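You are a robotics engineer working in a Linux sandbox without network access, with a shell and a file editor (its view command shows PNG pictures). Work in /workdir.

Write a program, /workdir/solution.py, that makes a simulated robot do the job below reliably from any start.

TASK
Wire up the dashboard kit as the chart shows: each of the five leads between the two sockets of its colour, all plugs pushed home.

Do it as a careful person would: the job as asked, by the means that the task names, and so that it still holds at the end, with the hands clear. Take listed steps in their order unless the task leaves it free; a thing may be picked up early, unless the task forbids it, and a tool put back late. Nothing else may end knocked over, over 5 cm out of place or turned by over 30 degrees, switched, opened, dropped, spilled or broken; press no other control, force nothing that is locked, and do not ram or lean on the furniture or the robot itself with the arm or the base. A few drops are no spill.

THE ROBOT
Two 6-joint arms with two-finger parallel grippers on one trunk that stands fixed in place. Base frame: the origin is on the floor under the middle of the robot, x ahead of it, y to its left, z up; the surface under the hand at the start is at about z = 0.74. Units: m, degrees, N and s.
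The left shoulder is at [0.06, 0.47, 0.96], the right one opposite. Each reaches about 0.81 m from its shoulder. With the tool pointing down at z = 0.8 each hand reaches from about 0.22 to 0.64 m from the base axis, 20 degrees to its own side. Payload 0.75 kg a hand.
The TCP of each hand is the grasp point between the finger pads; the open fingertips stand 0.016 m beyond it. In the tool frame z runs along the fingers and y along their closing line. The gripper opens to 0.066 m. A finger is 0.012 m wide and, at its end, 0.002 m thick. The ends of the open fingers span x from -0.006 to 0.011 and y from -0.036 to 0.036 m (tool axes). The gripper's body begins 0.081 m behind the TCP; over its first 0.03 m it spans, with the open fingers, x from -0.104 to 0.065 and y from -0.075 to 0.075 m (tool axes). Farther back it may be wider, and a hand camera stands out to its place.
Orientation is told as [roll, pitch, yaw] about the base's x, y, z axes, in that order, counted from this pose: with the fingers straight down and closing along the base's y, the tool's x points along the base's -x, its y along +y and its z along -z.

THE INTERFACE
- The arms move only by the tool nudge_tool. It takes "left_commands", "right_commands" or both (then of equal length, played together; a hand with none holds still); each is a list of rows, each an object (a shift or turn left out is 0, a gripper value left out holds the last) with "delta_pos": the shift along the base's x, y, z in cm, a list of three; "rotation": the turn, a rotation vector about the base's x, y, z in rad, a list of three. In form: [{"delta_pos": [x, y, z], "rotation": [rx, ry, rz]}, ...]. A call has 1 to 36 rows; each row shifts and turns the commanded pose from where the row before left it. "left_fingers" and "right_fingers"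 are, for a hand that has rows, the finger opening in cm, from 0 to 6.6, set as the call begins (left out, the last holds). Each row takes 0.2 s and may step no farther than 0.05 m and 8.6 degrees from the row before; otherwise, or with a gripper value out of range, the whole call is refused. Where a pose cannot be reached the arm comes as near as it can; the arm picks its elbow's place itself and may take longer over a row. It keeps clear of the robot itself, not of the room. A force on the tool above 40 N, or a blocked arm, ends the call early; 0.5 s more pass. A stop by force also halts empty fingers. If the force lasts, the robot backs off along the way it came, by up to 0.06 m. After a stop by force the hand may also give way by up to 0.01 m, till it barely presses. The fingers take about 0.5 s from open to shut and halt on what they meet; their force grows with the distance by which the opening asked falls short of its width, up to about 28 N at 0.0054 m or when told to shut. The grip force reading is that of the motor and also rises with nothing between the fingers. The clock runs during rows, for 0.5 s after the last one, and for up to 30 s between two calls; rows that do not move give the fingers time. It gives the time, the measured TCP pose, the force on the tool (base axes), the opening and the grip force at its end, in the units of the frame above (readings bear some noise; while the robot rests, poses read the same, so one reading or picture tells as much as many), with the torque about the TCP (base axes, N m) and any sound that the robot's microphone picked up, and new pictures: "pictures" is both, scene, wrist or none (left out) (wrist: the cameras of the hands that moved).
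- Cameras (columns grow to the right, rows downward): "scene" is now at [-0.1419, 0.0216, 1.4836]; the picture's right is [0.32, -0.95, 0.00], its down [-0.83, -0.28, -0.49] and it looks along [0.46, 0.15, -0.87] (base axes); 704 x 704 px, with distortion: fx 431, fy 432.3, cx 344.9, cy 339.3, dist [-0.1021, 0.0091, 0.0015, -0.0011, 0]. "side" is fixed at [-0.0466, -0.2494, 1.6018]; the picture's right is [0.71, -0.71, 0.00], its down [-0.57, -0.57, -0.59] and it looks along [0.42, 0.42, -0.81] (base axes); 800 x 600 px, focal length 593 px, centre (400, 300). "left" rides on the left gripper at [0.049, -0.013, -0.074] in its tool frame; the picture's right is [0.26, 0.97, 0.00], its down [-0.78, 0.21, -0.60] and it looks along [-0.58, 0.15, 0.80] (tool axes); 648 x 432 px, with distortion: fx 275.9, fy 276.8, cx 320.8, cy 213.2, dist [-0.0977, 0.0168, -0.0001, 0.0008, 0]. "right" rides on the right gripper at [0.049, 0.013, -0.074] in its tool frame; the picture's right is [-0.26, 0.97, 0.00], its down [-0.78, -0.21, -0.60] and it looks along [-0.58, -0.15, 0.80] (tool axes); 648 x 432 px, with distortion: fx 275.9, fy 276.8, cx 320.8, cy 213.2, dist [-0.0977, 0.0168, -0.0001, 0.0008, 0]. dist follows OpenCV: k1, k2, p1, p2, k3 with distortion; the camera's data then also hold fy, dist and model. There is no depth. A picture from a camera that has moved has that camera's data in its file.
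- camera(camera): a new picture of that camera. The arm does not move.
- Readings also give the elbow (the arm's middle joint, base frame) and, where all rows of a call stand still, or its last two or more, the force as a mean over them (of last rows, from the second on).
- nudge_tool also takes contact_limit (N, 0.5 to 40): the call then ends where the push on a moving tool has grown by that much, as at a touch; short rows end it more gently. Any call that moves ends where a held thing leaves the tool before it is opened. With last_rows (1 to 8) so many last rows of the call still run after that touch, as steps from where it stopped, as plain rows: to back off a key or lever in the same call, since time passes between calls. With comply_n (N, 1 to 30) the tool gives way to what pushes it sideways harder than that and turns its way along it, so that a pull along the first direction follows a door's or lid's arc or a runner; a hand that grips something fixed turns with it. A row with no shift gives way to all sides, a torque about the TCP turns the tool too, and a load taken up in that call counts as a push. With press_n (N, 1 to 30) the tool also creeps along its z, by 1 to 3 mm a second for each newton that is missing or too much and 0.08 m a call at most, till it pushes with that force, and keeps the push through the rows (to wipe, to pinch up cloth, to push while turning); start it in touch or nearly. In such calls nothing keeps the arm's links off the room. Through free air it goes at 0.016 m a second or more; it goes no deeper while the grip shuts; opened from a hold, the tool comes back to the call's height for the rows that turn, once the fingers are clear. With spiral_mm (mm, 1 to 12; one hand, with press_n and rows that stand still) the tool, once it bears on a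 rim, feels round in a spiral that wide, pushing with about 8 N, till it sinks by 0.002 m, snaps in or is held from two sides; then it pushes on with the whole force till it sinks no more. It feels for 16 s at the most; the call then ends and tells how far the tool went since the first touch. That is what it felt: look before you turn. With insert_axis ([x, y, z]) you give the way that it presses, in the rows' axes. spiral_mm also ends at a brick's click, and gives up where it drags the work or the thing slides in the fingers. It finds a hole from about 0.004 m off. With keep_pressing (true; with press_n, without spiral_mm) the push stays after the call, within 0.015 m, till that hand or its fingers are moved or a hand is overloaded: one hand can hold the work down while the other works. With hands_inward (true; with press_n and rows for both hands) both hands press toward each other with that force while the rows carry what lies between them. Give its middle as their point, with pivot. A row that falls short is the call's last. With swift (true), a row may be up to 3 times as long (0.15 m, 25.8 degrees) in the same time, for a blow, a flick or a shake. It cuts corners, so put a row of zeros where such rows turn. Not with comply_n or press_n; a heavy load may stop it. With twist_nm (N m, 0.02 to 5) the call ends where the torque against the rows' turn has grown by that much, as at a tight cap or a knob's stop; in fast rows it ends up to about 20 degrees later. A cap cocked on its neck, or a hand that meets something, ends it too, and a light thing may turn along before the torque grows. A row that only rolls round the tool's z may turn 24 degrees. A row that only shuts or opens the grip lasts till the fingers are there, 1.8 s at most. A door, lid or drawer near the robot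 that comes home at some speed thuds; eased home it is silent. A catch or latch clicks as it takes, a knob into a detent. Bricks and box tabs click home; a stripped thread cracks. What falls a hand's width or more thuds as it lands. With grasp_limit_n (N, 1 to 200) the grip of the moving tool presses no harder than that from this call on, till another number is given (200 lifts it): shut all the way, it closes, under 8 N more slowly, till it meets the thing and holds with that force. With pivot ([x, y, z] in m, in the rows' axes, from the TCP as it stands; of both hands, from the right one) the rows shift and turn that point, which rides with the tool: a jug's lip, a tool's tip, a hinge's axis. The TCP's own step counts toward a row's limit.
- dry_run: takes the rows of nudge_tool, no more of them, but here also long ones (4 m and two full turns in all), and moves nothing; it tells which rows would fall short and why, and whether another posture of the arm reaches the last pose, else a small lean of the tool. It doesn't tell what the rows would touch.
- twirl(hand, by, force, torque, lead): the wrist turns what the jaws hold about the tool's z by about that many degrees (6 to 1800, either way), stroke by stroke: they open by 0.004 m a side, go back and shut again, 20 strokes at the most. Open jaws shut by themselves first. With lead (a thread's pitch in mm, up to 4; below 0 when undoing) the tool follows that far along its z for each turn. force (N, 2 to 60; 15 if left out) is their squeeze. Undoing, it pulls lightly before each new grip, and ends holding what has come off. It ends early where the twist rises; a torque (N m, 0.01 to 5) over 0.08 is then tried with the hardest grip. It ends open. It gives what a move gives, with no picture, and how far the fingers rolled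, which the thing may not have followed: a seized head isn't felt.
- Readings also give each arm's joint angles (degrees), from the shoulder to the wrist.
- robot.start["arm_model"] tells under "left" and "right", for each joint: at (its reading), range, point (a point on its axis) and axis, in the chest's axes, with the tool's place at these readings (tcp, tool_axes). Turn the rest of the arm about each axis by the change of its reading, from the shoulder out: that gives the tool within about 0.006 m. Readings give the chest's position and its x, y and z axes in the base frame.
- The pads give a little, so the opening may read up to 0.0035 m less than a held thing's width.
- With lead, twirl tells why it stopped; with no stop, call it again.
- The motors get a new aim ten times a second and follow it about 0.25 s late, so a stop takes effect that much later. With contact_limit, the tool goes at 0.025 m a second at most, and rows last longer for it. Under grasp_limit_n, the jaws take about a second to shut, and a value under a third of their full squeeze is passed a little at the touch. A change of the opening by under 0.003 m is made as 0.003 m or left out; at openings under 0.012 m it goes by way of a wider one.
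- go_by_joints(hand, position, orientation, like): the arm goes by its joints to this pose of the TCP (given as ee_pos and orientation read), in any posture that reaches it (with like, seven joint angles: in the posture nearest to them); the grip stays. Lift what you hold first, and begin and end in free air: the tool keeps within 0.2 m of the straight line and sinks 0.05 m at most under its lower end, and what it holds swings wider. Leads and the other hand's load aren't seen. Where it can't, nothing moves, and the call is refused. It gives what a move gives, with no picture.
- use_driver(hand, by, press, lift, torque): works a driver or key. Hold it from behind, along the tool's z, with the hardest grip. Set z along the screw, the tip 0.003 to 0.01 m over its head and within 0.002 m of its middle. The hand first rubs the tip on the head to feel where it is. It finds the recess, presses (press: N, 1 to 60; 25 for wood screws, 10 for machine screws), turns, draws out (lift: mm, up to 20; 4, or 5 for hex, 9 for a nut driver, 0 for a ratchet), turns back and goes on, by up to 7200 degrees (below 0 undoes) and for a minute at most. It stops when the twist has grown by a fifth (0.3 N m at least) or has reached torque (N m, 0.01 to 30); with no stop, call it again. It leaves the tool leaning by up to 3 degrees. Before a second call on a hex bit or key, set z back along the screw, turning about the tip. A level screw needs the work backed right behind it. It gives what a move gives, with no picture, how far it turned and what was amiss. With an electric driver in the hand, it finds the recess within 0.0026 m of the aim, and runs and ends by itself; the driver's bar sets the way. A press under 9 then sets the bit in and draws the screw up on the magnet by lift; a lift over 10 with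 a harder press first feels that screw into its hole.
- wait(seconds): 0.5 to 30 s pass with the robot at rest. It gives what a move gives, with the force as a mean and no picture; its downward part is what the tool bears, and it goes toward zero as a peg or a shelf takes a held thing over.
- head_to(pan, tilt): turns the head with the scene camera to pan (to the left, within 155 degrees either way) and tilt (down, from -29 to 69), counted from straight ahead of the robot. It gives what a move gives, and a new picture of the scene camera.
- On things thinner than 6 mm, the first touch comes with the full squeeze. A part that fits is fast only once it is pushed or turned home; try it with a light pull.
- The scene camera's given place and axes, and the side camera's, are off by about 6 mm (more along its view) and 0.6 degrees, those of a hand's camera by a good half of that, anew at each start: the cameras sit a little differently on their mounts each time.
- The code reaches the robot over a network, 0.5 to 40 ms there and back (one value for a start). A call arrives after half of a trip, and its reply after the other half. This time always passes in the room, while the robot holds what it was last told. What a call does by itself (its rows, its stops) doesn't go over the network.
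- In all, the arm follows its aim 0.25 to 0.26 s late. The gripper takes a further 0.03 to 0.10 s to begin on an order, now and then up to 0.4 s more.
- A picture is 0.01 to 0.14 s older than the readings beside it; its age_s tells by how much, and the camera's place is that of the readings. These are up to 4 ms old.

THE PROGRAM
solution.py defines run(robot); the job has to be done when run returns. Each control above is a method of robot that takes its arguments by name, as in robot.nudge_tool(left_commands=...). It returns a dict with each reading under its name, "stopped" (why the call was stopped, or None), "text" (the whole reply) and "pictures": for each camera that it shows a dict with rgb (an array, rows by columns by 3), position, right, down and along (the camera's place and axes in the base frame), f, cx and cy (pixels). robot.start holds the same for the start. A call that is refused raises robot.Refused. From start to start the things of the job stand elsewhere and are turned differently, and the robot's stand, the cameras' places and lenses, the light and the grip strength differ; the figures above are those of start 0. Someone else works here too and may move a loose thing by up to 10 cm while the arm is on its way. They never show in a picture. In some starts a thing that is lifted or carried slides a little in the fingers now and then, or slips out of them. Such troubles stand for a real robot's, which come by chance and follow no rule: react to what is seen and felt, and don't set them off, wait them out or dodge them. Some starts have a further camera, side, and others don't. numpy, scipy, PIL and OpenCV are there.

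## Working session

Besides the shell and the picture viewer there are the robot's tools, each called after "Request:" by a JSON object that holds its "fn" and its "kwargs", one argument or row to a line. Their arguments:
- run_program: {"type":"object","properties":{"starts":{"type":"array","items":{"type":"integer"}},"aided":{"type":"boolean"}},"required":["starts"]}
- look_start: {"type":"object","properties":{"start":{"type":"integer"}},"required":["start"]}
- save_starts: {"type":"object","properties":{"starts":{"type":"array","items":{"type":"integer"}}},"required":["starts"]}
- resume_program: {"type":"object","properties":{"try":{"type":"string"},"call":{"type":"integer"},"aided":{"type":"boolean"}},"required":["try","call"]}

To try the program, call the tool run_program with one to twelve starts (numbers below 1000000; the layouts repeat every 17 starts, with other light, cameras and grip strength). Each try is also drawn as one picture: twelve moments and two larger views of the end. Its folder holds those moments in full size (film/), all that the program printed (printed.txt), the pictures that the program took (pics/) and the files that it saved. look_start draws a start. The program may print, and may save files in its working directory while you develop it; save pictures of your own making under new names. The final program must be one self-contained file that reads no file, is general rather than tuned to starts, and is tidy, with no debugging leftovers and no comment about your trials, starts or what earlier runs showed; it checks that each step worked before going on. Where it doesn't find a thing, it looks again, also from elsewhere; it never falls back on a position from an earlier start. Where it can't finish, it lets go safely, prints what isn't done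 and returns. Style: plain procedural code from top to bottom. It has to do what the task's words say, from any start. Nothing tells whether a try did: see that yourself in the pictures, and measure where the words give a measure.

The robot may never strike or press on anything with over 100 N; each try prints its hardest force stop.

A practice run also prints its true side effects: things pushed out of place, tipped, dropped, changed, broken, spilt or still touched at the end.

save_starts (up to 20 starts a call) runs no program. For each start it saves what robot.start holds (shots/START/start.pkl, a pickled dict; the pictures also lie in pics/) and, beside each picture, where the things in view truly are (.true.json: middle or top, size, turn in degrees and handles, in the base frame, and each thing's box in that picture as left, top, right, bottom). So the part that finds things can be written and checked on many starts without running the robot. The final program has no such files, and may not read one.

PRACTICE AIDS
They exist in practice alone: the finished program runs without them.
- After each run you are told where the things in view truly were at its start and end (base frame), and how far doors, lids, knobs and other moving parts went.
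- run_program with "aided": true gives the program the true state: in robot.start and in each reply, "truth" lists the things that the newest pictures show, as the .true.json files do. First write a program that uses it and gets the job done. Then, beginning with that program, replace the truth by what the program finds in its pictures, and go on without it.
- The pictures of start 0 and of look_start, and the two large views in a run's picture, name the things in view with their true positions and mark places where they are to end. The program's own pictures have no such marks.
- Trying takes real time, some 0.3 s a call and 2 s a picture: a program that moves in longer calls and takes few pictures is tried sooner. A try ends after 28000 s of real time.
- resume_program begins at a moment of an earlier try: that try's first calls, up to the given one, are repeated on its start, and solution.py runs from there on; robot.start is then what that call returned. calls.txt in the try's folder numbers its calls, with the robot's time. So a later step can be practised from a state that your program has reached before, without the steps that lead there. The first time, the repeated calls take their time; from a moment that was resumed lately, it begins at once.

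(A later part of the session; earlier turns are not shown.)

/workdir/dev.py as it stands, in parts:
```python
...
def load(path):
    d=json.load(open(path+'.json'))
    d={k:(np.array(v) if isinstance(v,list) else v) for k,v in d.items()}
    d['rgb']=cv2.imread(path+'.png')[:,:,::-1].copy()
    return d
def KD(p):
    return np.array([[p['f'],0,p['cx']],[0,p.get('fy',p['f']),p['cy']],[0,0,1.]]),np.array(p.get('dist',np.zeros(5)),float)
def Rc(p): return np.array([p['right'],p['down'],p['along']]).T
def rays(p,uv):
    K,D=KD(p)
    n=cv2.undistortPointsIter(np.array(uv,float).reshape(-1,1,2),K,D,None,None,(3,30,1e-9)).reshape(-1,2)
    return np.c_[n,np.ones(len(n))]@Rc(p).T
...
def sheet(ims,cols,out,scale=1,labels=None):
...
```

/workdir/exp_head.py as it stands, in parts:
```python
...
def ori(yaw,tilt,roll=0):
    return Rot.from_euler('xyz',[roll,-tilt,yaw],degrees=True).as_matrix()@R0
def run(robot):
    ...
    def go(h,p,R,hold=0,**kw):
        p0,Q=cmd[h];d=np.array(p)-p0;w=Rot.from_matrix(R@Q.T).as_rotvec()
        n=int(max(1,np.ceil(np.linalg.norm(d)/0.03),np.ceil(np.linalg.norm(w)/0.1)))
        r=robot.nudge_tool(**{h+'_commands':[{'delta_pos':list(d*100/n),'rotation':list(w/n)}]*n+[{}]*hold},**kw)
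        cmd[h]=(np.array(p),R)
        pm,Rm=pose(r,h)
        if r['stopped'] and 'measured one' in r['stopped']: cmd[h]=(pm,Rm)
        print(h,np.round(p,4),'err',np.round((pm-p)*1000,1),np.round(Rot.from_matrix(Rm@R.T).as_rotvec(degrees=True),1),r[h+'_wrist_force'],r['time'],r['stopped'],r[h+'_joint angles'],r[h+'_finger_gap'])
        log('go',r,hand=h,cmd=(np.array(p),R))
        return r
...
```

```bash
cd /workdir; cat > ba0.py <<'E'
from dev import *
from scipy.optimize import least_squares
from scipy.ndimage import map_coordinates
def classes(rgb):
    f=cv2.GaussianBlur(rgb,(0,0),0.7).astype(np.float32);r,g,b=f[...,0],f[...,1],f[...,2];s=r+g+b+20
    return dict(y=((g-b)/s>0.24)&(g>0.68*r)&(r>g)&(r>70),b=((b-r)/s>0.12)&(b>50),g=((g-r)/s>0.12)&((g-b)/s>0.08)&(g>45),r=((r-g)/s>0.3)&(r>60)&(g<1.4*b+8),
      p=((r-g)/s>0.1)&((b-g)/s>0.0)&(r>100)&((r-g)/s<0.26),w=(g>85)&(abs(r-g)/s<0.07)&((r-b)/s<0.13))
def quads(p):
    out=[];rgb=p['rgb'];K,D=KD(p)
    for c,m in classes(rgb).items():
        m=cv2.morphologyEx(m.astype(np.uint8),cv2.MORPH_OPEN,np.ones((2,2)))
        cs,hi=cv2.findContours(m,cv2.RETR_CCOMP,cv2.CHAIN_APPROX_NONE)
        for k,cn in enumerate(cs):
            if hi[0,k,3]>=0 or not 250<cv2.contourArea(cn)<9000: continue
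            q=cv2.approxPolyDP(cv2.convexHull(cn),0.035*cv2.arcLength(cn,True),True)
            if len(q)!=4 or cv2.contourArea(cn)<0.92*cv2.contourArea(cv2.convexHull(cn)):continue
            q=q[:,0].astype(float)-0.5
            if q.min()<5 or q[:,0].max()>rgb.shape[1]-6 or q[:,1].max()>rgb.shape[0]-6: continue
            ce=q.mean(0);lines=[];ok=True
            for it in range(2):
              lines=[]
              for i in range(4):
                a,b=q[i],q[(i+1)%4];t=(b-a)/np.linalg.norm(b-a);n=np.array([t[1],-t[0]]);n*=np.sign(n@(a-ce))
                P=a+np.linspace(.15,.85,12)[:,None]*(b-a);o=np.arange(-3,3.01,.25)
                S=P[:,None]+o[None,:,None]*n
                V=np.stack([map_coordinates(rgb[...,j].astype(float),[S[...,1],S[...,0]],order=1) for j in range(3)],-1)
                I,O=V[:,:3].mean(1),V[:,-3:].mean(1);d=I-O
                w=((V-O[:,None])*d[:,None]).sum(-1)/(d*d).sum(-1)[:,None]
                e=np.trapezoid(w,o,axis=1)-3
                E=P+e[:,None]*n
                U=cv2.undistortPoints(E.reshape(-1,1,2),K,D).reshape(-1,2)
                c0=U.mean(0);v=np.linalg.svd(U-c0)[2][1]
                if it and np.abs((U-c0)@v).max()*p['f']>0.45: ok=False
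                lines.append(np.r_[v,-v@c0])
              N=np.array([np.cross(lines[i-1],lines[i]) for i in range(4)]);N=N/N[:,2:]
              q=cv2.projectPoints(N,np.zeros(3),np.zeros(3),K,D)[0].reshape(-1,2)
            if ok: out.append((c,q,hi[0,k,2]>=0))
    return out
if __name__=='__main__':
  for run in ('runs/003_start0','runs/003_start5','runs/003_start11'):
    for f in sorted(glob.glob(run+'/pics/*[lr]*[ft][t].png')+glob.glob(run+'/pics/*right.png'))[1:]:
        p=load(f[:-4]);s=''
        if 15<int(f.split('/')[-1][:3])<44: continue
        for c,q,hole in quads(p):
            if not hole: continue
            r=rays(p,q);X=p['position']+r*((0.51-p['position'][0])/r[:,0])[:,None]
            s+=f' {c} y{X[:,1].mean():.3f} z{X[:,2].mean():.3f} w{np.sort(X[:,1])@[-.5,-.5,.5,.5]*1000:.1f} h{np.sort(X[:,2])@[-.5,-.5,.5,.5]*1000:.1f} |'
        print(f[9:-4],s)
E
python3 ba0.py | uniq
```

```text
start0/pics/000_right 
start0/pics/004_left 
start0/pics/005_left  y y0.459 z0.768 w29.4 h25.5 |
start0/pics/006_left 
start0/pics/007_left  y y0.470 z0.761 w39.9 h26.9 | b y0.400 z0.766 w37.0 h25.8 |
start0/pics/009_left 
start0/pics/010_left  b y0.301 z0.766 w36.8 h25.7 |
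start0/pics/011_left  r y0.208 z0.766 w35.6 h24.9 |
start0/pics/012_left  r y0.209 z0.767 w37.1 h25.7 | p y0.262 z0.764 w39.5 h26.6 |
start0/pics/013_left 
start0/pics/015_left  r y0.069 z0.769 w35.4 h24.9 |
start0/pics/046_right  w y-0.085 z0.756 w35.5 h25.9 |
start0/pics/047_right 
start0/pics/049_right 
start0/pics/050_right 
start0/pics/051_right  w y-0.226 z0.741 w38.2 h27.5 |
start0/pics/052_right  g y-0.041 z0.753 w37.2 h26.7 |
start0/pics/054_right  r y0.058 z0.760 w36.1 h25.6 |
start5/pics/000_right 
start5/pics/004_left 
start5/pics/005_left  y y0.457 z0.772 w32.7 h23.4 |
start5/pics/006_left 
start5/pics/007_left  b y0.396 z0.767 w34.7 h24.1 |
start5/pics/009_left 
start5/pics/010_left 
start5/pics/011_left 
start5/pics/012_left  r y0.202 z0.764 w35.3 h25.1 |
start5/pics/013_left 
start5/pics/015_left  b y0.326 z0.743 w41.6 h27.5 | r y0.063 z0.766 w32.2 h25.1 |
start5/pics/046_right 
start5/pics/047_right 
start5/pics/049_right 
start5/pics/050_right  w y-0.094 z0.766 w33.1 h25.5 |
start5/pics/051_right 
start5/pics/052_right  g y-0.036 z0.765 w36.0 h25.4 |
start5/pics/053_right  r y0.062 z0.767 w35.5 h24.8 | r y0.208 z0.769 w34.0 h24.4 |
start11/pics/000_right 
start11/pics/004_left 
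start11/pics/005_left  y y0.558 z0.768 w35.5 h23.8 |
start11/pics/006_left 
start11/pics/007_left  y y0.457 z0.767 w35.6 h25.0 | b y0.392 z0.766 w36.3 h25.2 |
start11/pics/009_left 
start11/pics/010_left  b y0.290 z0.765 w36.4 h25.4 |
start11/pics/011_left  r y0.194 z0.763 w36.0 h25.0 |
start11/pics/012_left  r y0.197 z0.765 w36.5 h25.5 |
start11/pics/013_left 
start11/pics/015_left 
start11/pics/046_right 
start11/pics/047_right 
start11/pics/049_right 
start11/pics/050_right 
start11/pics/051_right 
start11/pics/052_right  g y-0.018 z0.770 w36.1 h24.8 |
start11/pics/053_right 
```

```bash
cd /workdir; cat > ba1.py <<'E'
from dev import *
from ba0 import classes
from scipy.optimize import least_squares
from scipy.ndimage import map_coordinates
import scipy.sparse as sp, sys
COL='yybbprgrgww'
Y0=np.array([.5518,.45,.39,.2895,.242,.1952,.1479,.0577,-.0377,-.0983,-.2034])-0.1952
# per socket: x,y,z,w,h | stripe: x,y,z,w,d
G0=np.array([[0,y,0,.035,.024, .012,y,.03,.032,.010] for y in Y0]);G0[-1,7]=0.1
def rects(G):
    out=[]
    for g in G:
        out.append([[g[0],g[1]+a*g[3]/2,g[2]+b*g[4]/2] for a,b in((1,1),(-1,1),(-1,-1),(1,-1))])
        out.append([[g[5]+b*g[9]/2,g[6]+a*g[8]/2,g[7]] for a,b in((1,1),(-1,1),(-1,-1),(1,-1))])
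    return np.array(out)
T=np.linspace(.12,.88,8)
def samples(G):
    C=rects(G);A=C[:,:,None];B=np.roll(C,-1,1)[:,:,None]
    P=A+T[None,None,:,None]*(B-A);Dd=np.broadcast_to(B-A,P.shape);ce=np.broadcast_to(C.mean(1)[:,None,None],P.shape)
    return P.reshape(-1,3),Dd.reshape(-1,3),ce.reshape(-1,3),np.repeat(np.arange(len(C)),32)
def pj(p,R,t,X):
    c=(X-t)@R;z=np.maximum(c[:,2],1e-3);x=c[:,0]/z;y=c[:,1]/z;r=np.minimum(x*x+y*y,3);k1,k2,p1,p2,_=p.get('dist',np.zeros(5));s=1+k1*r+k2*r*r
    return np.c_[p['f']*(x*s+2*p1*x*y+p2*(r+2*x*x))+p['cx'],p.get('fy',p['f'])*(y*s+p1*(r+2*y*y)+2*p2*x*y)+p['cy']]
def measure(p,R,t,G,rng,use):
    P,Dd,ce,ri=samples(G);uv=pj(p,R,t,P);tv=pj(p,R,t,P+Dd*0.01)-uv;n=np.c_[tv[:,1],-tv[:,0]];n/=np.linalg.norm(n,axis=1)[:,None]+1e-12
    half=((uv-pj(p,R,t,ce))*n).sum(1);n*=np.sign(half)[:,None];half=abs(half)
    H,W=p['rgb'].shape[:2]
    ok=(uv[:,0]>8)&(uv[:,0]<W-9)&(uv[:,1]>8)&(uv[:,1]<H-9)&use[ri]&(half>1.8)
    o=np.arange(-rng-3,rng+3.01,.5);out=[]
    for i in np.where(ok)[0]:
        S=uv[i]+o[:,None]*n[i]
        V=np.stack([map_coordinates(p['f32'][...,j],[S[:,1],S[:,0]],order=1) for j in range(3)],-1)
        m=map_coordinates(p['cl'][COL[ri[i]//2]],[S[:,1],S[:,0]],order=1)
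        ch={'y':[.5,.5,0],'b':[0,0,1],'p':[.5,0,.5],'r':[1,0,0],'g':[0,1,0],'w':[.3,.4,.3]}[COL[ri[i]//2]]
        v=V@ch;k=np.arange(6,len(o)-6);g=(v[k-3]-v[k+3])*(m[k-4]>.5)*(m[k+4]<.5)
        j=k[g.argmax()]
        if g.max()<15 or p['fing'][int(S[j,1]),int(S[j,0])]: continue
        a,b=v[j-4],v[j+4];w=np.clip((v[j-4:j+5]-b)/(a-b),-.2,1.2);e=o[j-4]+np.trapezoid(w,dx=.5)
        out.append((i,*(uv[i]+e*n[i]),*n[i]))
    return np.array(out).reshape(-1,5)
def coarse(p,R,t,G):
    P,Dd,ce,ri=samples(G);k=ri%2==0;sc=0
    a=pj(p,R,t,ce+(P-ce)*.7)[k];b=pj(p,R,t,ce+(P-ce)*1.3)[k];cols=np.array([COL[i//2] for i in ri[k]])
    d=np.mgrid[-40:41:2,-40:41:2].reshape(2,-1).T
    for c in 'ybprgw':
        for q,s in((a,1),(b,-1)):
            S=q[cols==c][None]+d[:,None];sc=sc+s*map_coordinates(p['cl'][c],[S[...,1],S[...,0]],order=0).sum(1)
    du=d[np.argmax(sc)]
    return R@Rot.from_rotvec([du[1]/p['f']*.9,-du[0]/p['f']*.9,0]).as_matrix()
def fit(p,R,t,G,use,rs=(8,5,3,2)):
    P=samples(G)[0];R0_,t0=R,t;x=np.zeros(6)
    for rng in rs:
        m=measure(p,R,t,G,rng,use)
        if len(m)<15:return None
        def res(x):
            e=((pj(p,Rot.from_rotvec(x[:3]).as_matrix()@R0_,t0+x[3:],P[m[:,0].astype(int)])-m[:,1:3])*m[:,3:5]).sum(1)
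            return np.r_[e,x[:3]/.05,x[3:]/.01]
        s=least_squares(res,x,loss='soft_l1' if rng>3 else 'cauchy',f_scale=rng/5,x_scale=.01);x=s.x
        R,t=Rot.from_rotvec(x[:3]).as_matrix()@R0_,t0+x[3:]
    return R,t,m,s.fun[:-6]
def prep(f,fing):
    p=load(f);p['name']=f;p['f32']=p['rgb'].astype(np.float32);p['cl']={k:v.astype(np.float32) for k,v in classes(p['rgb']).items()};p['fing']=fing;return p
def draw(p,R,t,G,m=None):
    im=cv2.resize(p['rgb'],None,fx=2,fy=2)
    for C in rects(G):
        uv=pj(p,R,t,C)*2+.5
        if abs(uv).max()<3000: cv2.polylines(im,[(uv*16).astype(np.int32)],True,(0,255,255),1,cv2.LINE_AA,4)
    if m is not None:
        for e in m: cv2.circle(im,(int(e[1]*2+1),int(e[2]*2+1)),1,(255,0,255),-1)
    return im[::-1,::-1]
def fingers(run,h):
    A=np.array([cv2.imread(f).max(2) for f in glob.glob(f'{run}/pics/*{h}.png')])
    m=(A.max(0)<75).astype(np.uint8);return cv2.dilate(cv2.morphologyEx(m,cv2.MORPH_OPEN,np.ones((3,3))),np.ones((7,7)))>0
if __name__=='__main__':
  V=[]
  for run,o in (('runs/003_start0',[.507,.205,.766]),('runs/003_start5',[.51,.2,.766]),('runs/003_start11',[.51,.197,.766])):
    for h in('left','right'):
      fg=fingers('runs/003_start0',h) if h=='left' else np.flip(fingers('runs/003_start0','left'),1)*False
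      for f in sorted(glob.glob(f'{run}/pics/*{h}.png')):
        if 16<int(f.split('/')[-1][:3])<44: continue
        p=prep(f[:-4],fg);R,t=Rc(p),p['position']-o
        R=coarse(p,R,t,G0);r=fit(p,R,t,G0,np.arange(22)%2==0)
        if r and np.median(abs(r[3]))<.8 and len(r[2])>35: V.append([p,r[0],r[1]])
        else: print('bad',f)
  pickle.dump([(v[0]['name'],v[0]['fing'],v[1],v[2]) for v in V],open('tmp/V.pkl','wb'))
  sheet([draw(*V[i],G0) for i in (1,4,8,9,len(V)-2,len(V)-4)],2,'tmp/a.png',.6)
E
python3 ba1.py
```

```text
bad runs/003_start0/pics/047_right.png
bad runs/003_start5/pics/000_left.png
bad runs/003_start5/pics/005_left.png
bad runs/003_start5/pics/009_left.png
bad runs/003_start5/pics/000_right.png
bad runs/003_start11/pics/046_right.png
bad runs/003_start11/pics/047_right.png
bad runs/003_start11/pics/050_right.png
```

View /workdir/tmp/a.png

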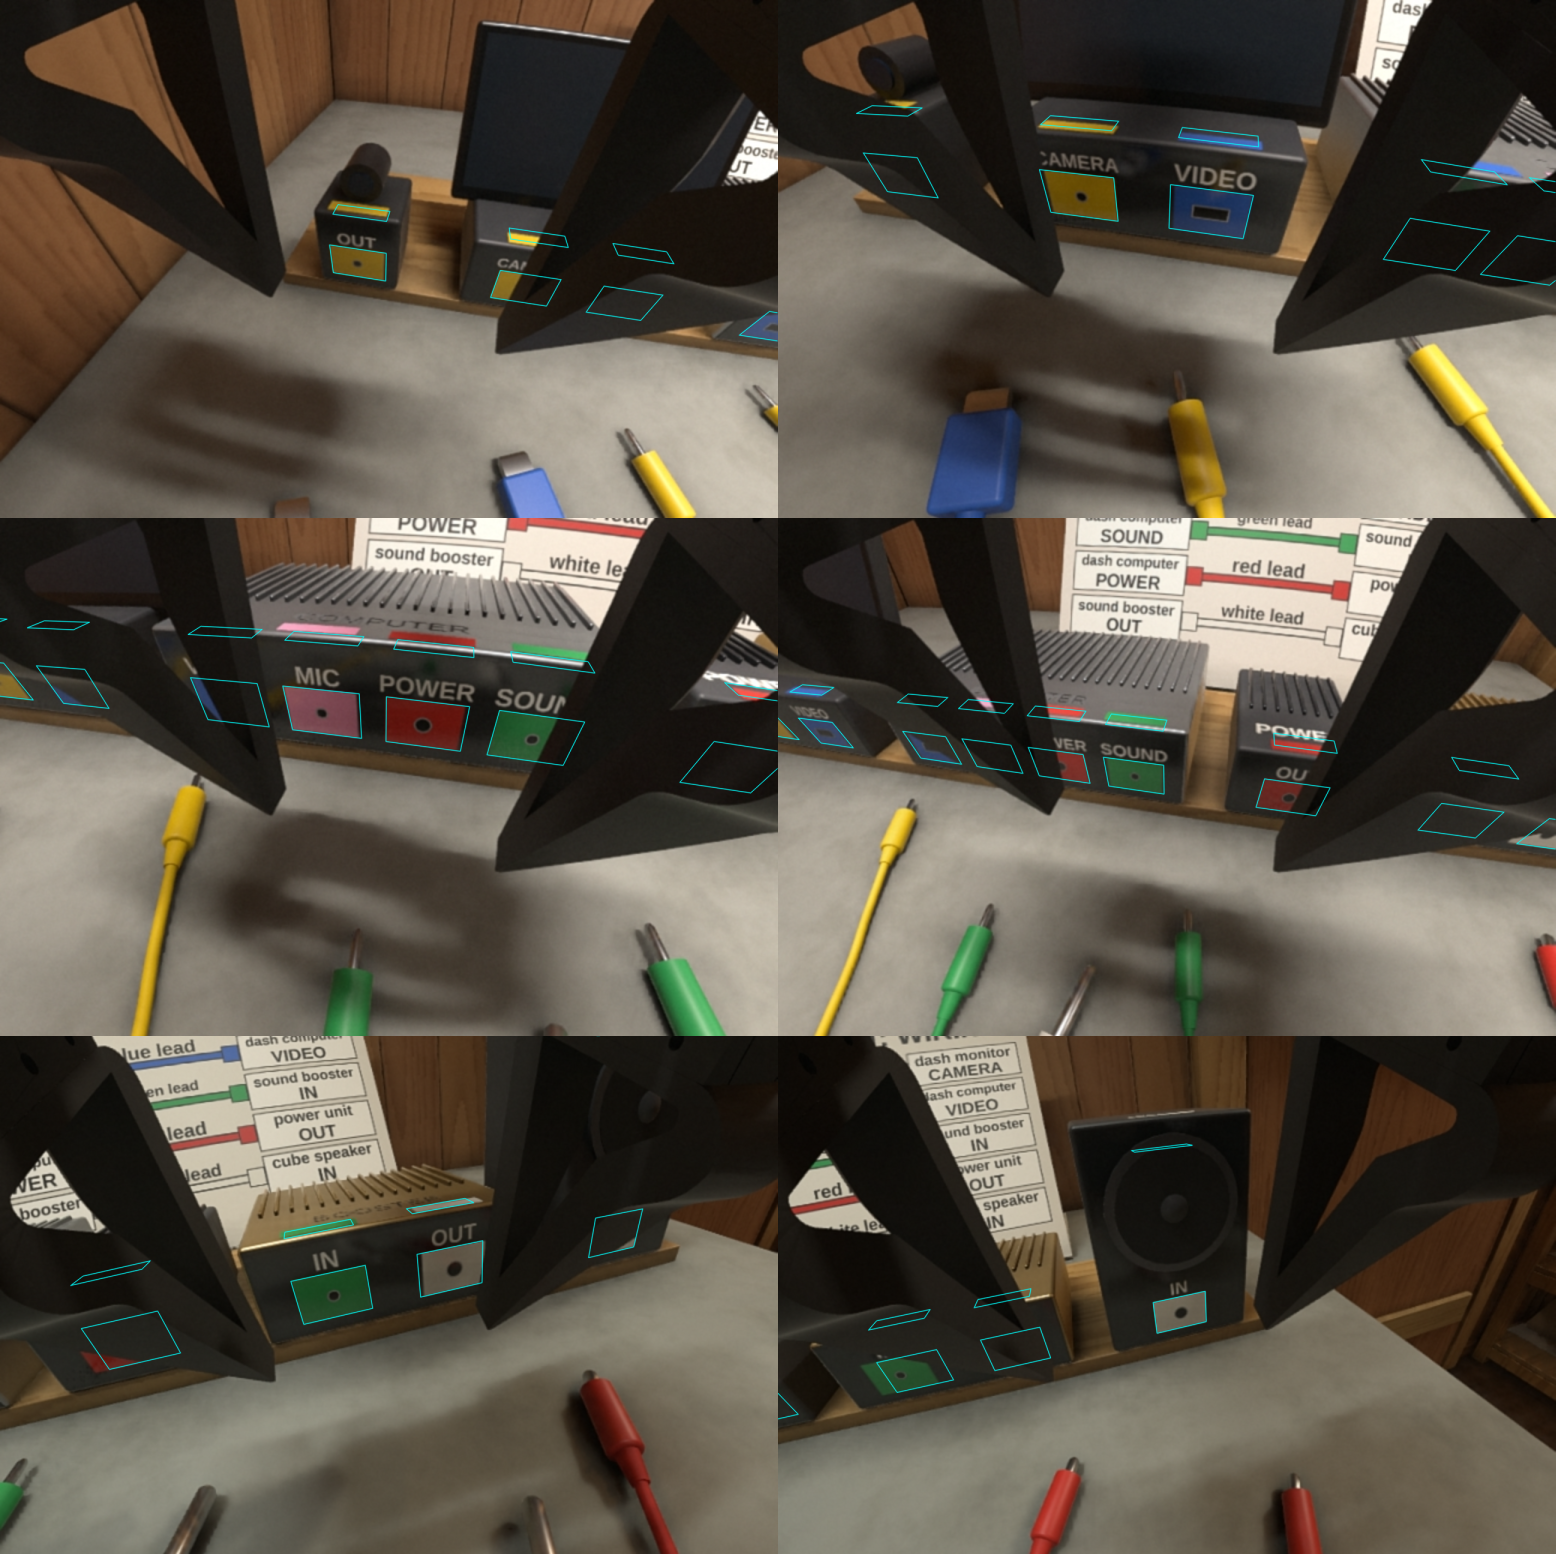

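```bash
cd /workdir; cat > ba2.py <<'E'
from ba1 import *
DEV=np.array([0,1,1,2,2,2,2,3,4,4,5])
def G_of(x):
    G=np.zeros((11,10));G[:,1]=G[:,6]=x[:11]-x[5];G[:,3],G[:,4]=x[11],x[12];G[:,5]=x[13];G[:,8]=x[14];G[:,9]=x[15];G[:,7]=x[16:22][DEV]
    dx=x[22:28]-x[24];dz=x[28:34]-x[30]
    G[:,0]=dx[DEV];G[:,5]+=dx[DEV];G[:,2]=dz[DEV];return G
x=np.r_[Y0,.035,.024,.011,.031,.009,[.032,.029,.034,.028,.029,.116],np.zeros(12),0,0.766]
G=G_of(x);V=[]
for f,fg,R,t in pickle.load(open('tmp/V.pkl','rb')): V.append([prep(f,fg),R,t,int(f.split('start')[1].split('/')[0]),True])
for s in range(17):
  for c in('scene','side'):
    p=prep(f'shots/{s}/pics/000_{c}',np.zeros((900,900),bool));best=None
    P,Dd,ce,ri=samples(G);k=(ri%2==0)&(ri<18);cols=np.array([COL[i//2] for i in ri[k]])[::4];Q=(ce+(P-ce)*.5)[k][::4]
    for ox in np.arange(.48,.56,.006):
      for oy in np.arange(.12,.28,.006):
        for a in(-3,0,3):
          uv=pj(p,Rc(p),p['position'],Q@Rot.from_euler('z',a,degrees=True).as_matrix().T+[ox,oy,.766]).astype(int).clip(0,599+(c=='scene')*100)
          sc=sum(p['cl'][q][uv[cols==q,1],uv[cols==q,0]].sum() for q in 'ybprg')
          if best is None or sc>best[0]:best=(sc,ox,oy,a)
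    B=Rot.from_euler('z',best[3],degrees=True).as_matrix()
    r=fit(p,B.T@Rc(p),B.T@(p['position']-[best[1],best[2],.766]),G,np.ones(22,bool),(4,3,2))
    if r and len(r[2])>100: V.append([p,r[0],r[1],s,False])
print(len(V))
Bp=np.tile([.51,.2,0],(17,1))
for it,rng in enumerate((6,5,4,3,2,2)):
    G=G_of(x);M=[measure(v[0],v[1],v[2],G,rng if v[4] else 2,np.ones(22,bool)) for v in V];nx=len(x)
    def res(z):
        P=samples(G_of(z[:nx]))[0];out=[];B=z[nx:nx+51].reshape(17,3)
        for k,(v,m) in enumerate(zip(V,M)):
            d=z[nx+51+6*k:nx+57+6*k];R=Rot.from_rotvec(d[:3]).as_matrix()@v[1];t=v[2]+d[3:]
            e=((pj(v[0],R,t,P[m[:,0].astype(int)])-m[:,1:3])*m[:,3:5]).sum(1)+z[34]
            c=max(.3,rng/5);out.append(np.sign(e)*np.sqrt(c*c*np.log1p((e/c)**2))/.5)
            b=B[v[3]];Q=Rot.from_euler('z',b[2]).as_matrix()
            out.append((Q@t+[b[0],b[1],z[35]]-v[0]['position'])/(.015 if v[4] else .004));out.append(Rot.from_matrix(Q@R@Rc(v[0]).T).as_rotvec()/(.06 if v[4] else .007))
        out.append([z[5]*100,z[24]*100,z[30]*100])
        return np.concatenate(out)
    z=np.r_[x,Bp.ravel(),np.zeros(6*len(V))];n=len(res(z));S=sp.lil_matrix((n,len(z)),dtype=int);S[:,:nx]=1;i=0
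    for k,m in enumerate(M):
        S[i:i+len(m)+6,nx+51+6*k:nx+57+6*k]=1;S[i+len(m):i+len(m)+6,nx+3*V[k][3]:nx+3*V[k][3]+3]=1;i+=len(m)+6
    from scipy.optimize._numdiff import approx_derivative,group_columns
    g=group_columns(S)
    for j in range(4):
        r=res(z);Jm=approx_derivative(res,z,method='2-point',abs_step=1e-6,sparsity=(S,g)).tocsr();H=(Jm.T@Jm).toarray();z=z-np.linalg.solve(H+1e-3*np.eye(len(z)),Jm.T@r)
    x=z[:nx];Bp=z[nx:nx+51].reshape(17,3)
    for k,v in enumerate(V): d=z[nx+51+6*k:nx+57+6*k];v[1]=Rot.from_rotvec(d[:3]).as_matrix()@v[1];v[2]=v[2]+d[3:]
    print(it,np.sqrt((res(z)**2).mean())*.5)
print('y',(x[:11]-x[5])*1000,'\nwh',x[11:16]*1000,'\ntop',x[16:22]*1000,'\ndx',x[22:28]*1000,'dz',x[28:34]*1000,'bias',x[34],'z',x[35]);print(np.c_[Bp[:,:2],np.degrees(Bp[:,2])].T)
for v,m in zip(V,M):
    if v[4] and v[3]!=5:
        b=Bp[v[3]];Q=Rot.from_euler('z',b[2]).as_matrix();W=Q@v[1]@Rc(v[0]).T;t=Q@v[2]+[b[0],b[1],x[35]]
        off=Rc(v[0])@[0,0,.09]
        print(v[0]['name'][9:],len(m),'cam',((t-v[0]['position'])*1000).round(1),'tcp',((t+W@off-off-v[0]['position'])*1000).round(1),Rot.from_matrix(W).as_rotvec(degrees=True).round(1))
pickle.dump((x,Bp,[(v[0]['name'],)+tuple(v[1:]) for v in V]),open('tmp/ba.pkl','wb'))
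sheet([draw(*V[i][:3],G_of(x),M[i]) for i in (4,8,9,40)],2,'tmp/a.png',.6)
E
time python3 ba2.py
```

```text
83
0 1.2304536547543892
1 0.6553199699948311
2 0.4346805206707167
3 0.3551364638032232
4 0.3084440778516235
5 0.31404274174626307
y [ 353.2492  253.2017  193.129    93.1545   46.0789    0.      -47.0959 -137.271  -232.2442 -292.226  -397.1906] 
wh [33.1415 22.7965  6.609  33.3571  8.5754] 
top [ 35.1722  30.3762  35.4257  30.473   30.5351 110.6566] 
dx [132.3878 132.142  132.2028 132.0549 132.0314 131.9894] dz [106.4638 106.5838 106.6253 106.802  106.706  106.7693] bias 0.021237842718897455 z 0.7728563428311785
[[ 0.4951  0.4978  0.4994  0.4966  0.4986  0.5032  0.4894  0.491   0.5007  0.499   0.4899  0.4954  0.4933  0.5065  0.4859  0.5097  0.4891]
 [ 0.201   0.1945  0.206   0.1982  0.206   0.1966  0.1953  0.2038  0.1998  0.1985  0.1949  0.2019  0.2003  0.2055  0.2048  0.2108  0.2031]
 [ 0.1331 -0.1227  0.8073 -0.4214 -0.1028 -0.4681 -0.151   0.0879 -0.0795 -0.2123  0.1776  0.4151 -0.1548  0.1316 -0.0748  0.4918  0.1316]]
start0/pics/000_left 88 cam [46.7 -4.2  3.6] tcp [33.6 -7.  -4.5] [ 0.1 10.4 -3.8]
start0/pics/004_left 93 cam [-4.6  3.8 -4.9] tcp [-2.6 -0.4 -3.6] [ 0.5 -1.1 -4.2]
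start0/pics/005_left 96 cam [-3.5  4.2 -5.3] tcp [-1.4 -0.2 -3.9] [ 0.5 -1.2 -4.3]
start0/pics/006_left 126 cam [-4.3  2.4 -6.1] tcp [-2.1 -1.4 -4.6] [ 0.6 -1.2 -3.9]
start0/pics/007_left 132 cam [-4.3  2.8 -5.6] tcp [-1.8 -1.2 -3.8] [ 0.5 -1.5 -4. ]
start0/pics/009_left 130 cam [-4.   3.3 -6.4] tcp [-1.8 -1.1 -5.1] [ 0.3 -1.1 -4.3]
start0/pics/010_left 111 cam [-4.9  1.8 -6.6] tcp [-2.1 -1.9 -4.4] [ 0.6 -1.9 -3.8]
start0/pics/011_left 200 cam [-5.8  2.6 -8.1] tcp [-2.9 -1.6 -5.9] [ 0.4 -1.8 -4.2]
start0/pics/012_left 166 cam [-4.3  2.7 -6.9] tcp [-1.6 -1.6 -4.9] [ 0.4 -1.6 -4.3]
start0/pics/013_left 204 cam [-3.8  2.4 -5.6] tcp [-2.1 -2.  -4.6] [ 0.5 -0.8 -4.3]
start0/pics/015_left 142 cam [-3.7  2.3 -6.2] tcp [-1.4 -2.  -4.7] [ 0.5 -1.3 -4.2]
start0/pics/016_left 170 cam [-3.3  1.7 -6.6] tcp [-0.9 -2.8 -5. ] [ 0.3 -1.3 -4.4]
start0/pics/000_right 208 cam [ 3.1  6.4 -0.4] tcp [5.3 1.6 2.3] [-2.2 -2.3 -2.3]
start0/pics/046_right 105 cam [-1.   6.4  1.1] tcp [1.  7.3 4.6] [-1.4 -2.3  1.4]
start0/pics/049_right 102 cam [-0.8  6.4 -0.5] tcp [1.7 7.4 3.7] [-1.2 -2.9  1.4]
start0/pics/050_right 69 cam [-3.5  7.7 -1.6] tcp [-0.5  8.9  3.9] [-1.1 -3.8  1.4]
start0/pics/051_right 239 cam [-2.5  7.4 -0.1] tcp [0.2 7.7 5. ] [-0.9 -3.6  0.7]
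start0/pics/052_right 116 cam [-3.8  7.7 -1.9] tcp [-0.5  8.   4.4] [-1.1 -4.4  0.7]
start0/pics/054_right 195 cam [-6.1  7.7 -1.4] tcp [-4.2  7.7  2.1] [-1.3 -2.8  0.7]
start11/pics/000_left 93 cam [53.6  1.6  6.1] tcp [37.4  2.9 -2.7] [ 0.2 11.7  1.4]
start11/pics/004_left 84 cam [-6.  -1.5 -1.6] tcp [-6.3 -0.1 -1.6] [-0.3 -0.1  1.5]
start11/pics/005_left 94 cam [-5.  -0.8 -1.4] tcp [-5.4  0.6 -1.5] [-0.2  0.   1.5]
start11/pics/006_left 136 cam [-5.6 -0.3 -3.5] tcp [-5.5  1.8 -2.8] [ 0.2 -0.5  1.7]
start11/pics/007_left 144 cam [-4.8 -0.1 -2.2] tcp [-4.7  1.7 -1.7] [ 0.2 -0.4  1.4]
start11/pics/009_left 135 cam [-4.   0.2 -2.4] tcp [-4.1  2.4 -2. ] [ 0.4 -0.3  1.6]
start11/pics/010_left 122 cam [-4.7  0.4 -3.3] tcp [-3.9  2.8 -1.9] [ 0.5 -1.1  1.6]
start11/pics/011_left 164 cam [-5.2  0.6 -5. ] tcp [-4.1  3.2 -3.2] [ 0.8 -1.4  1.6]
start11/pics/012_left 142 cam [-3.3  0.3 -4. ] tcp [-2.5  3.3 -2.4] [ 0.8 -1.2  1.8]
start11/pics/013_left 169 cam [-2.4  0.5 -3.8] tcp [-2.1  3.5 -2.7] [ 0.9 -0.8  1.8]
start11/pics/015_left 0 cam [ 0. -0.  0.] tcp [-0.  0. -0.] [-0.  0. -0.]
start11/pics/016_left 16 cam [ 1.9 -1.6 30.3] tcp [ 2.7  2.2 32.1] [ 2.1 -1.1  1.5]
start11/pics/000_right 178 cam [ 5.8 -6.9  8.2] tcp [ 1.7 -9.   5.9] [-1.1  3.  -0.9]
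start11/pics/049_right 11 cam [  3.3 -13.8 -27.5] tcp [ -1.8 -21.4 -32.7] [-2.2  4.5 -4.4]
start11/pics/051_right 199 cam [-0.3 -5.7 -2.6] tcp [-1.5 -9.3 -3.6] [-0.4  0.8 -2.4]
start11/pics/052_right 109 cam [-0.5 -5.7 -2.9] tcp [-1.3 -9.2 -3.1] [-0.4  0.2 -2.4]
start11/pics/053_right 243 cam [ 0.3 -5.  -2.5] tcp [-0.5 -8.  -4.5] [-0.5  1.5 -1.9]
real	0m38.447s
user	0m35.655s
sys	0m1.475s
```

```bash
cd /workdir; cp exp_head.py solution.py; cat >> solution.py <<'E'
    tr=st['truth']
    def plug(c,k): return sorted([t for t in tr if t['name']==c+' lead plug'],key=lambda t:-t['centre'][1])[k]
    go('right',[0.33,-0.35,0.97],ori(0,10))
    off=np.array([0.004,0.001,0.004])
    for h,c,k,sy,t,off in (('left','blue',1,0.395,10,off),('left','yellow',0,0.455,10,off),('left','green',1,0.155,10,off),('right','white',1,-0.09,20,np.array([0.006,0.012,0])),('right','red',0,-0.15,20,np.array([0.006,0.012,0]))):
        P=plug(c,k);yaw=P['yaw']+90;p=np.array(P['centre'])+off;a=ori(yaw,0)[:,0]
        if c=='white': p=p+a*0.008
        if h=='right': go('left',[0.35,0.4,0.9],ori(0,5))
        go(h,p+[0,0,0.09],ori(yaw,t),**{h+'_fingers':4.0})
        go(h,p+[0,0,0.04],ori(yaw,t),pictures='wrist')
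        go(h,p+[0,0,0.02],ori(yaw,t),pictures='wrist')
        go(h,p+[0,0,0.005],ori(yaw,t),pictures='wrist')
        go(h,p+[0,0,0.005],ori(yaw,t),hold=4,pictures='wrist',**{h+'_fingers':0})
        go(h,p+[0,0,0.06],ori(yaw,t),pictures='wrist')
        go(h,[0.43,sy,0.81],ori(0,t),pictures='wrist')
        go(h,[0.45,sy,0.785],ori(0,t),pictures='wrist')
        go(h,[0.43,sy,0.81],ori(0,t))
        go(h,[0.40,sy,0.758],ori(0,t))
        go(h,[0.40,sy,0.758],ori(0,t),hold=2,**{h+'_fingers':3})
        go(h,[0.40,sy,0.83],ori(0,t),pictures='both')
    import sys
E
sed -i 's/^        print(h,np.round/        print(file=open("out.txt","a"),*[h,np.round/; s/r\[h+._finger_gap.\])$/r[h+"_finger_gap"]])/' solution.py exp_head.py; grep -n out.txt solution.py
```

```text
22:        print(file=open("out.txt","a"),*[h,np.round(p,4),'err',np.round((pm-p)*1000,1),np.round(Rot.from_matrix(Rm@R.T).as_rotvec(degrees=True),1),r[h+'_wrist_force'],r['time'],r['stopped'],r[h+'_joint angles'],r[h+"_finger_gap"]])
```

Request:
{"fn": "run_program", "kwargs": {
  "starts": [11],
  "aided": true
}}

```text
start 11: the program ran to its end; ended at 82 s after 63 calls; force stops 0; side effects: none; picture: runs/004_start11/film.png
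truly, at the start (base frame, m): yellow patch lead middle [0.312, 0.334, 0.743]; yellow lead plug middle [0.416, 0.41, 0.746], turned -77.0 degrees; yellow lead plug middle [0.439, 0.312, 0.746], turned -77.0 degrees; blue patch lead middle [0.327, 0.595, 0.743]; blue lead plug middle [0.453, 0.61, 0.746], turned -106.0 degrees; blue lead plug middle [0.425, 0.514, 0.746], turned -106.0 degrees; green patch lead middle [0.323, 0.146, 0.743]; green lead plug middle [0.439, 0.202, 0.746], turned -87.0 degrees; green lead plug middle [0.444, 0.102, 0.746], turned -87.0 degrees; red patch lead middle [0.287, -0.114, 0.743]; red lead plug middle [0.414, -0.114, 0.746], turned -113.0 degrees; red lead plug middle [0.374, -0.206, 0.746], turned -113.0 degrees; white patch lead middle [0.278, 0.028, 0.743]; white lead plug middle [0.404, 0.034, 0.747], turned -110.0 degrees; white lead plug middle [0.369, -0.06, 0.747], turned -110.0 degrees
truly, at the end (base frame, m): yellow patch lead middle [0.302, 0.377, 0.743]; yellow lead plug middle [0.397, 0.457, 0.746], turned -87.0 degrees; yellow lead plug middle [0.439, 0.312, 0.746], turned -92.0 degrees; blue patch lead middle [0.31, 0.518, 0.744]; blue lead plug middle [0.454, 0.606, 0.746], turned -69.0 degrees; blue lead plug middle [0.368, 0.385, 0.746], turned -122.0 degrees; green patch lead middle [0.3, 0.19, 0.743]; green lead plug middle [0.437, 0.202, 0.746], turned -95.0 degrees; green lead plug middle [0.396, 0.159, 0.746], turned -82.0 degrees; red patch lead middle [0.28, -0.134, 0.743]; red lead plug middle [0.398, -0.157, 0.746], turned -122.0 degrees; red lead plug middle [0.374, -0.206, 0.746], turned -110.0 degrees; white patch lead middle [0.292, 0.005, 0.743]; white lead plug middle [0.408, 0.036, 0.747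], turned -104.0 degrees; white lead plug middle [0.395, -0.097, 0.747], turned -121.0 degrees; wiring chart middle [0.776, 0.085, 0.873], turned -88.0 degrees
```

```bash
cd /workdir; cut -c1-110,150- runs/004_start11/out.txt | sed -n '2,14p;38,50p'; ls runs/004_start11/pics | grep png | tr '\n' ' '
```

```text
left [0.429 0.515 0.84 ] err [-2.4 -1.6  4. ] [-0.2 -0.4 -0. ] [0.4, -0.3, 3.0] 5.4 None [-9.2, 10.9, 0.0, 121
left [0.429 0.515 0.79 ] err [-0.9 -0.8  5.4] [-0.2 -0.5  0.1] [2.0, -0.6, 2.5] 6.3 None [-9.3, 18.3, 0.0, 123
left [0.429 0.515 0.77 ] err [-0.2 -0.9  5.1] [-0.4 -0.5  0.1] [0.4, -0.1, 2.3] 7.0 None [-9.3, 21.6, 0.0, 123
left [0.429 0.515 0.755] err [-0.6 -1.   4. ] [-0.4 -0.5  0.2] [1.0, 1.4, 3.3] 7.7 None [-9.3, 24.3, 0.0, 123.
left [0.429 0.515 0.755] err [-0.8 -0.9  3.2] [-0.3 -0.4  0.2] [-0.9, -0.3, 3.7] 9.5 None [-9.3, 24.4, 0.0, 12
left [0.429 0.515 0.81 ] err [ -9.5  -2.1 -12. ] [-0.6  1.7  0. ] [-1.9, -0.3, -5.4] 10.4 None [-9.3, 17.5, 0.
left [0.43  0.395 0.81 ] err [-4.4  1.4 -2.4] [0.1 0.6 0. ] [-4.2, 1.6, -1.0] 12.0 None [12.5, 16.7, 0.0, 122.
left [0.45  0.395 0.785] err [-5.6 -0.4  1.8] [0.1 0.4 0.2] [-4.5, 0.5, 1.1] 12.9 None [12.2, 22.2, 0.0, 118.3
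left [0.43  0.395 0.81 ] err [-2.2  1.1 -8.7] [0.3 1.  0. ] [5.4, 0.3, -4.4] 13.8 None [12.5, 18.1, 0.0, 121.3
left [0.4   0.395 0.758] err [ 5.4 -3.6 10.7] [-0.3 -1.5  0. ] [-0.3, -3.2, 19.3] 14.9 None [14.2, 20.2, 0.0, 
left [0.4   0.395 0.758] err [ 6.4 -4.7 11.3] [-0.3 -1.8  0. ] [0.8, 0.4, 3.8] 17.5 None [14.4, 20.2, 0.0, 128
left [0.4   0.395 0.83 ] err [-8.5  1.4 -9.5] [ 0.5  1.5 -0. ] [-0.7, -0.1, -4.3] 18.6 None [14.0, 10.7, 0.0, 
left [0.42  0.411 0.84 ] err [-5.7 -0.3 -1.6] [ 0.1  0.2 -0.4] [-4.5, -0.3, -0.4] 19.8 None [11.8, 10.5, 0.0, 
left [0.35 0.4  0.9 ] err [-0.4 -2.7 -4.1] [0.2 0.3 0. ] [5.5, -2.0, -1.1] 47.9 None [15.1, -4.7, 0.0, 129.0, 
right [ 0.3675 -0.0453  0.837 ] err [-2.1 -3.9  5.8] [ 0.1 -0.3  0.8] [-3.8, -7.9, 0.6] 50.9 None [61.5, 38.3,
right [ 0.3675 -0.0453  0.787 ] err [-0.4 -1.2 13.2] [ 0.7 -0.6  0.1] [2.6, 2.7, 2.4] 51.8 None [61.5, 42.7, 0
right [ 0.3675 -0.0453  0.767 ] err [-0.7 -1.7 12.7] [ 0.7 -0.6  0.1] [1.8, 1.7, 0.8] 52.5 None [61.5, 44.9, 0
right [ 0.3675 -0.0453  0.752 ] err [-0.7 -2.  11.7] [ 0.6 -0.5  0.3] [0.7, 1.8, 2.2] 53.3 None [61.5, 46.7, 0
right [ 0.3675 -0.0453  0.752 ] err [-0.4 -1.5 10.8] [ 0.6 -0.8  0.7] [1.8, 3.9, 9.0] 55.0 None [61.6, 46.7, 0
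right [ 0.3675 -0.0453  0.807 ] err [ -4.9  -9.3 -14.5] [-1.7  0.6  0.5] [-0.9, -0.7, -2.3] 55.9 None [61.6, 426
right [ 0.43 -0.09  0.81] err [ -5.2  -6.2 -10. ] [-1.2  1.2  0.3] [5.3, 6.8, -3.1] 57.2 None [51.5, 38.7, 0.0
right [ 0.45  -0.09   0.785] err [-4.2 -7.1  7.7] [-0.   0.3  0.6] [-5.2, -5.0, 1.9] 58.2 None [49.5, 40.8, 0.
right [ 0.43 -0.09  0.81] err [-1.9 -5.8 -8.3] [-0.7  0.9  0.8] [5.0, 5.9, -2.9] 59.1 None [51.1, 38.5, 0.0, 8
right [ 0.4   -0.09   0.758] err [ 0.1 -2.2 12.6] [ 0.8 -0.3  0.3] [1.7, 1.3, 2.7] 60.2 None [54.1, 39.2, 0.0,
right [ 0.4   -0.09   0.758] err [-1.1 -2.8 10.6] [ 0.9 -0.2  0.2] [-0.3, 1.1, 1.9] 61.5 None [54.2, 39.3, 0.0
right [ 0.4  -0.09  0.83] err [ -5.4  -8.3 -12.3] [-1.1  1.3  0.3] [-1.0, -1.4, -4.0] 62.6 None [54.2, 33.6, 0
000_left.png 000_right.png 000_scene.png 000_side.png 004_left.png 005_left.png 006_left.png 007_left.png 008_left.png 010_left.png 011_left.png 016_left.png 016_scene.png 018_left.png 019_left.png 020_left.png 021_left.png 023_left.png 024_left.png 025_left.png 030_left.png 030_scene.png 032_left.png 033_left.png 034_left.png 036_left.png 037_left.png 038_left.png 039_left.png 044_left.png 044_scene.png 048_right.png 049_right.png 050_right.png 051_right.png 052_right.png 054_right.png 055_right.png 060_right.png 060_scene.png 063_right.png 064_right.png 065_right.png 066_right.png 068_right.png 069_right.png 070_right.png 075_right.png 075_scene.png 
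```

```bash
cd /workdir; awk '{print $NF}' runs/004_start11/out.txt | tr '\n' ' '; python3 -c "
from dev import *
n=['007_left','008_left','011_left','021_left','023_left','025_left','036_left','039_left','051_right','055_right','066_right','070_right']
sheet([load('runs/004_start11/pics/'+k)['rgb'][::-1,::-1][60:,100:550] for k in n],3,'tmp/a.png',1.1,n)
"
```

```text
0.0659 0.04 0.04 0.04 0.04 0.02 0.02 0.02 0.02 0.02 0.02 0.0301 0.0301 0.04 0.04 0.04 0.04 0.0106 0.0106 0.0106 0.0106 0.0104 0.0104 0.0304 0.0304 0.0403 0.0403 0.0403 0.04 0.0106 0.0106 0.0106 0.0106 0.0106 0.0106 0.0296 0.0296 0.0296 0.04 0.04 0.04 0.04 0.0128 0.0126 0.0126 0.0126 0.0126 0.0126 0.0298 0.0298 0.0296 0.0397 0.0397 0.0397 0.0397 0.0182 0.0104 0.0104 0.0104 0.0104 0.0104 0.0304 0.0304 
```

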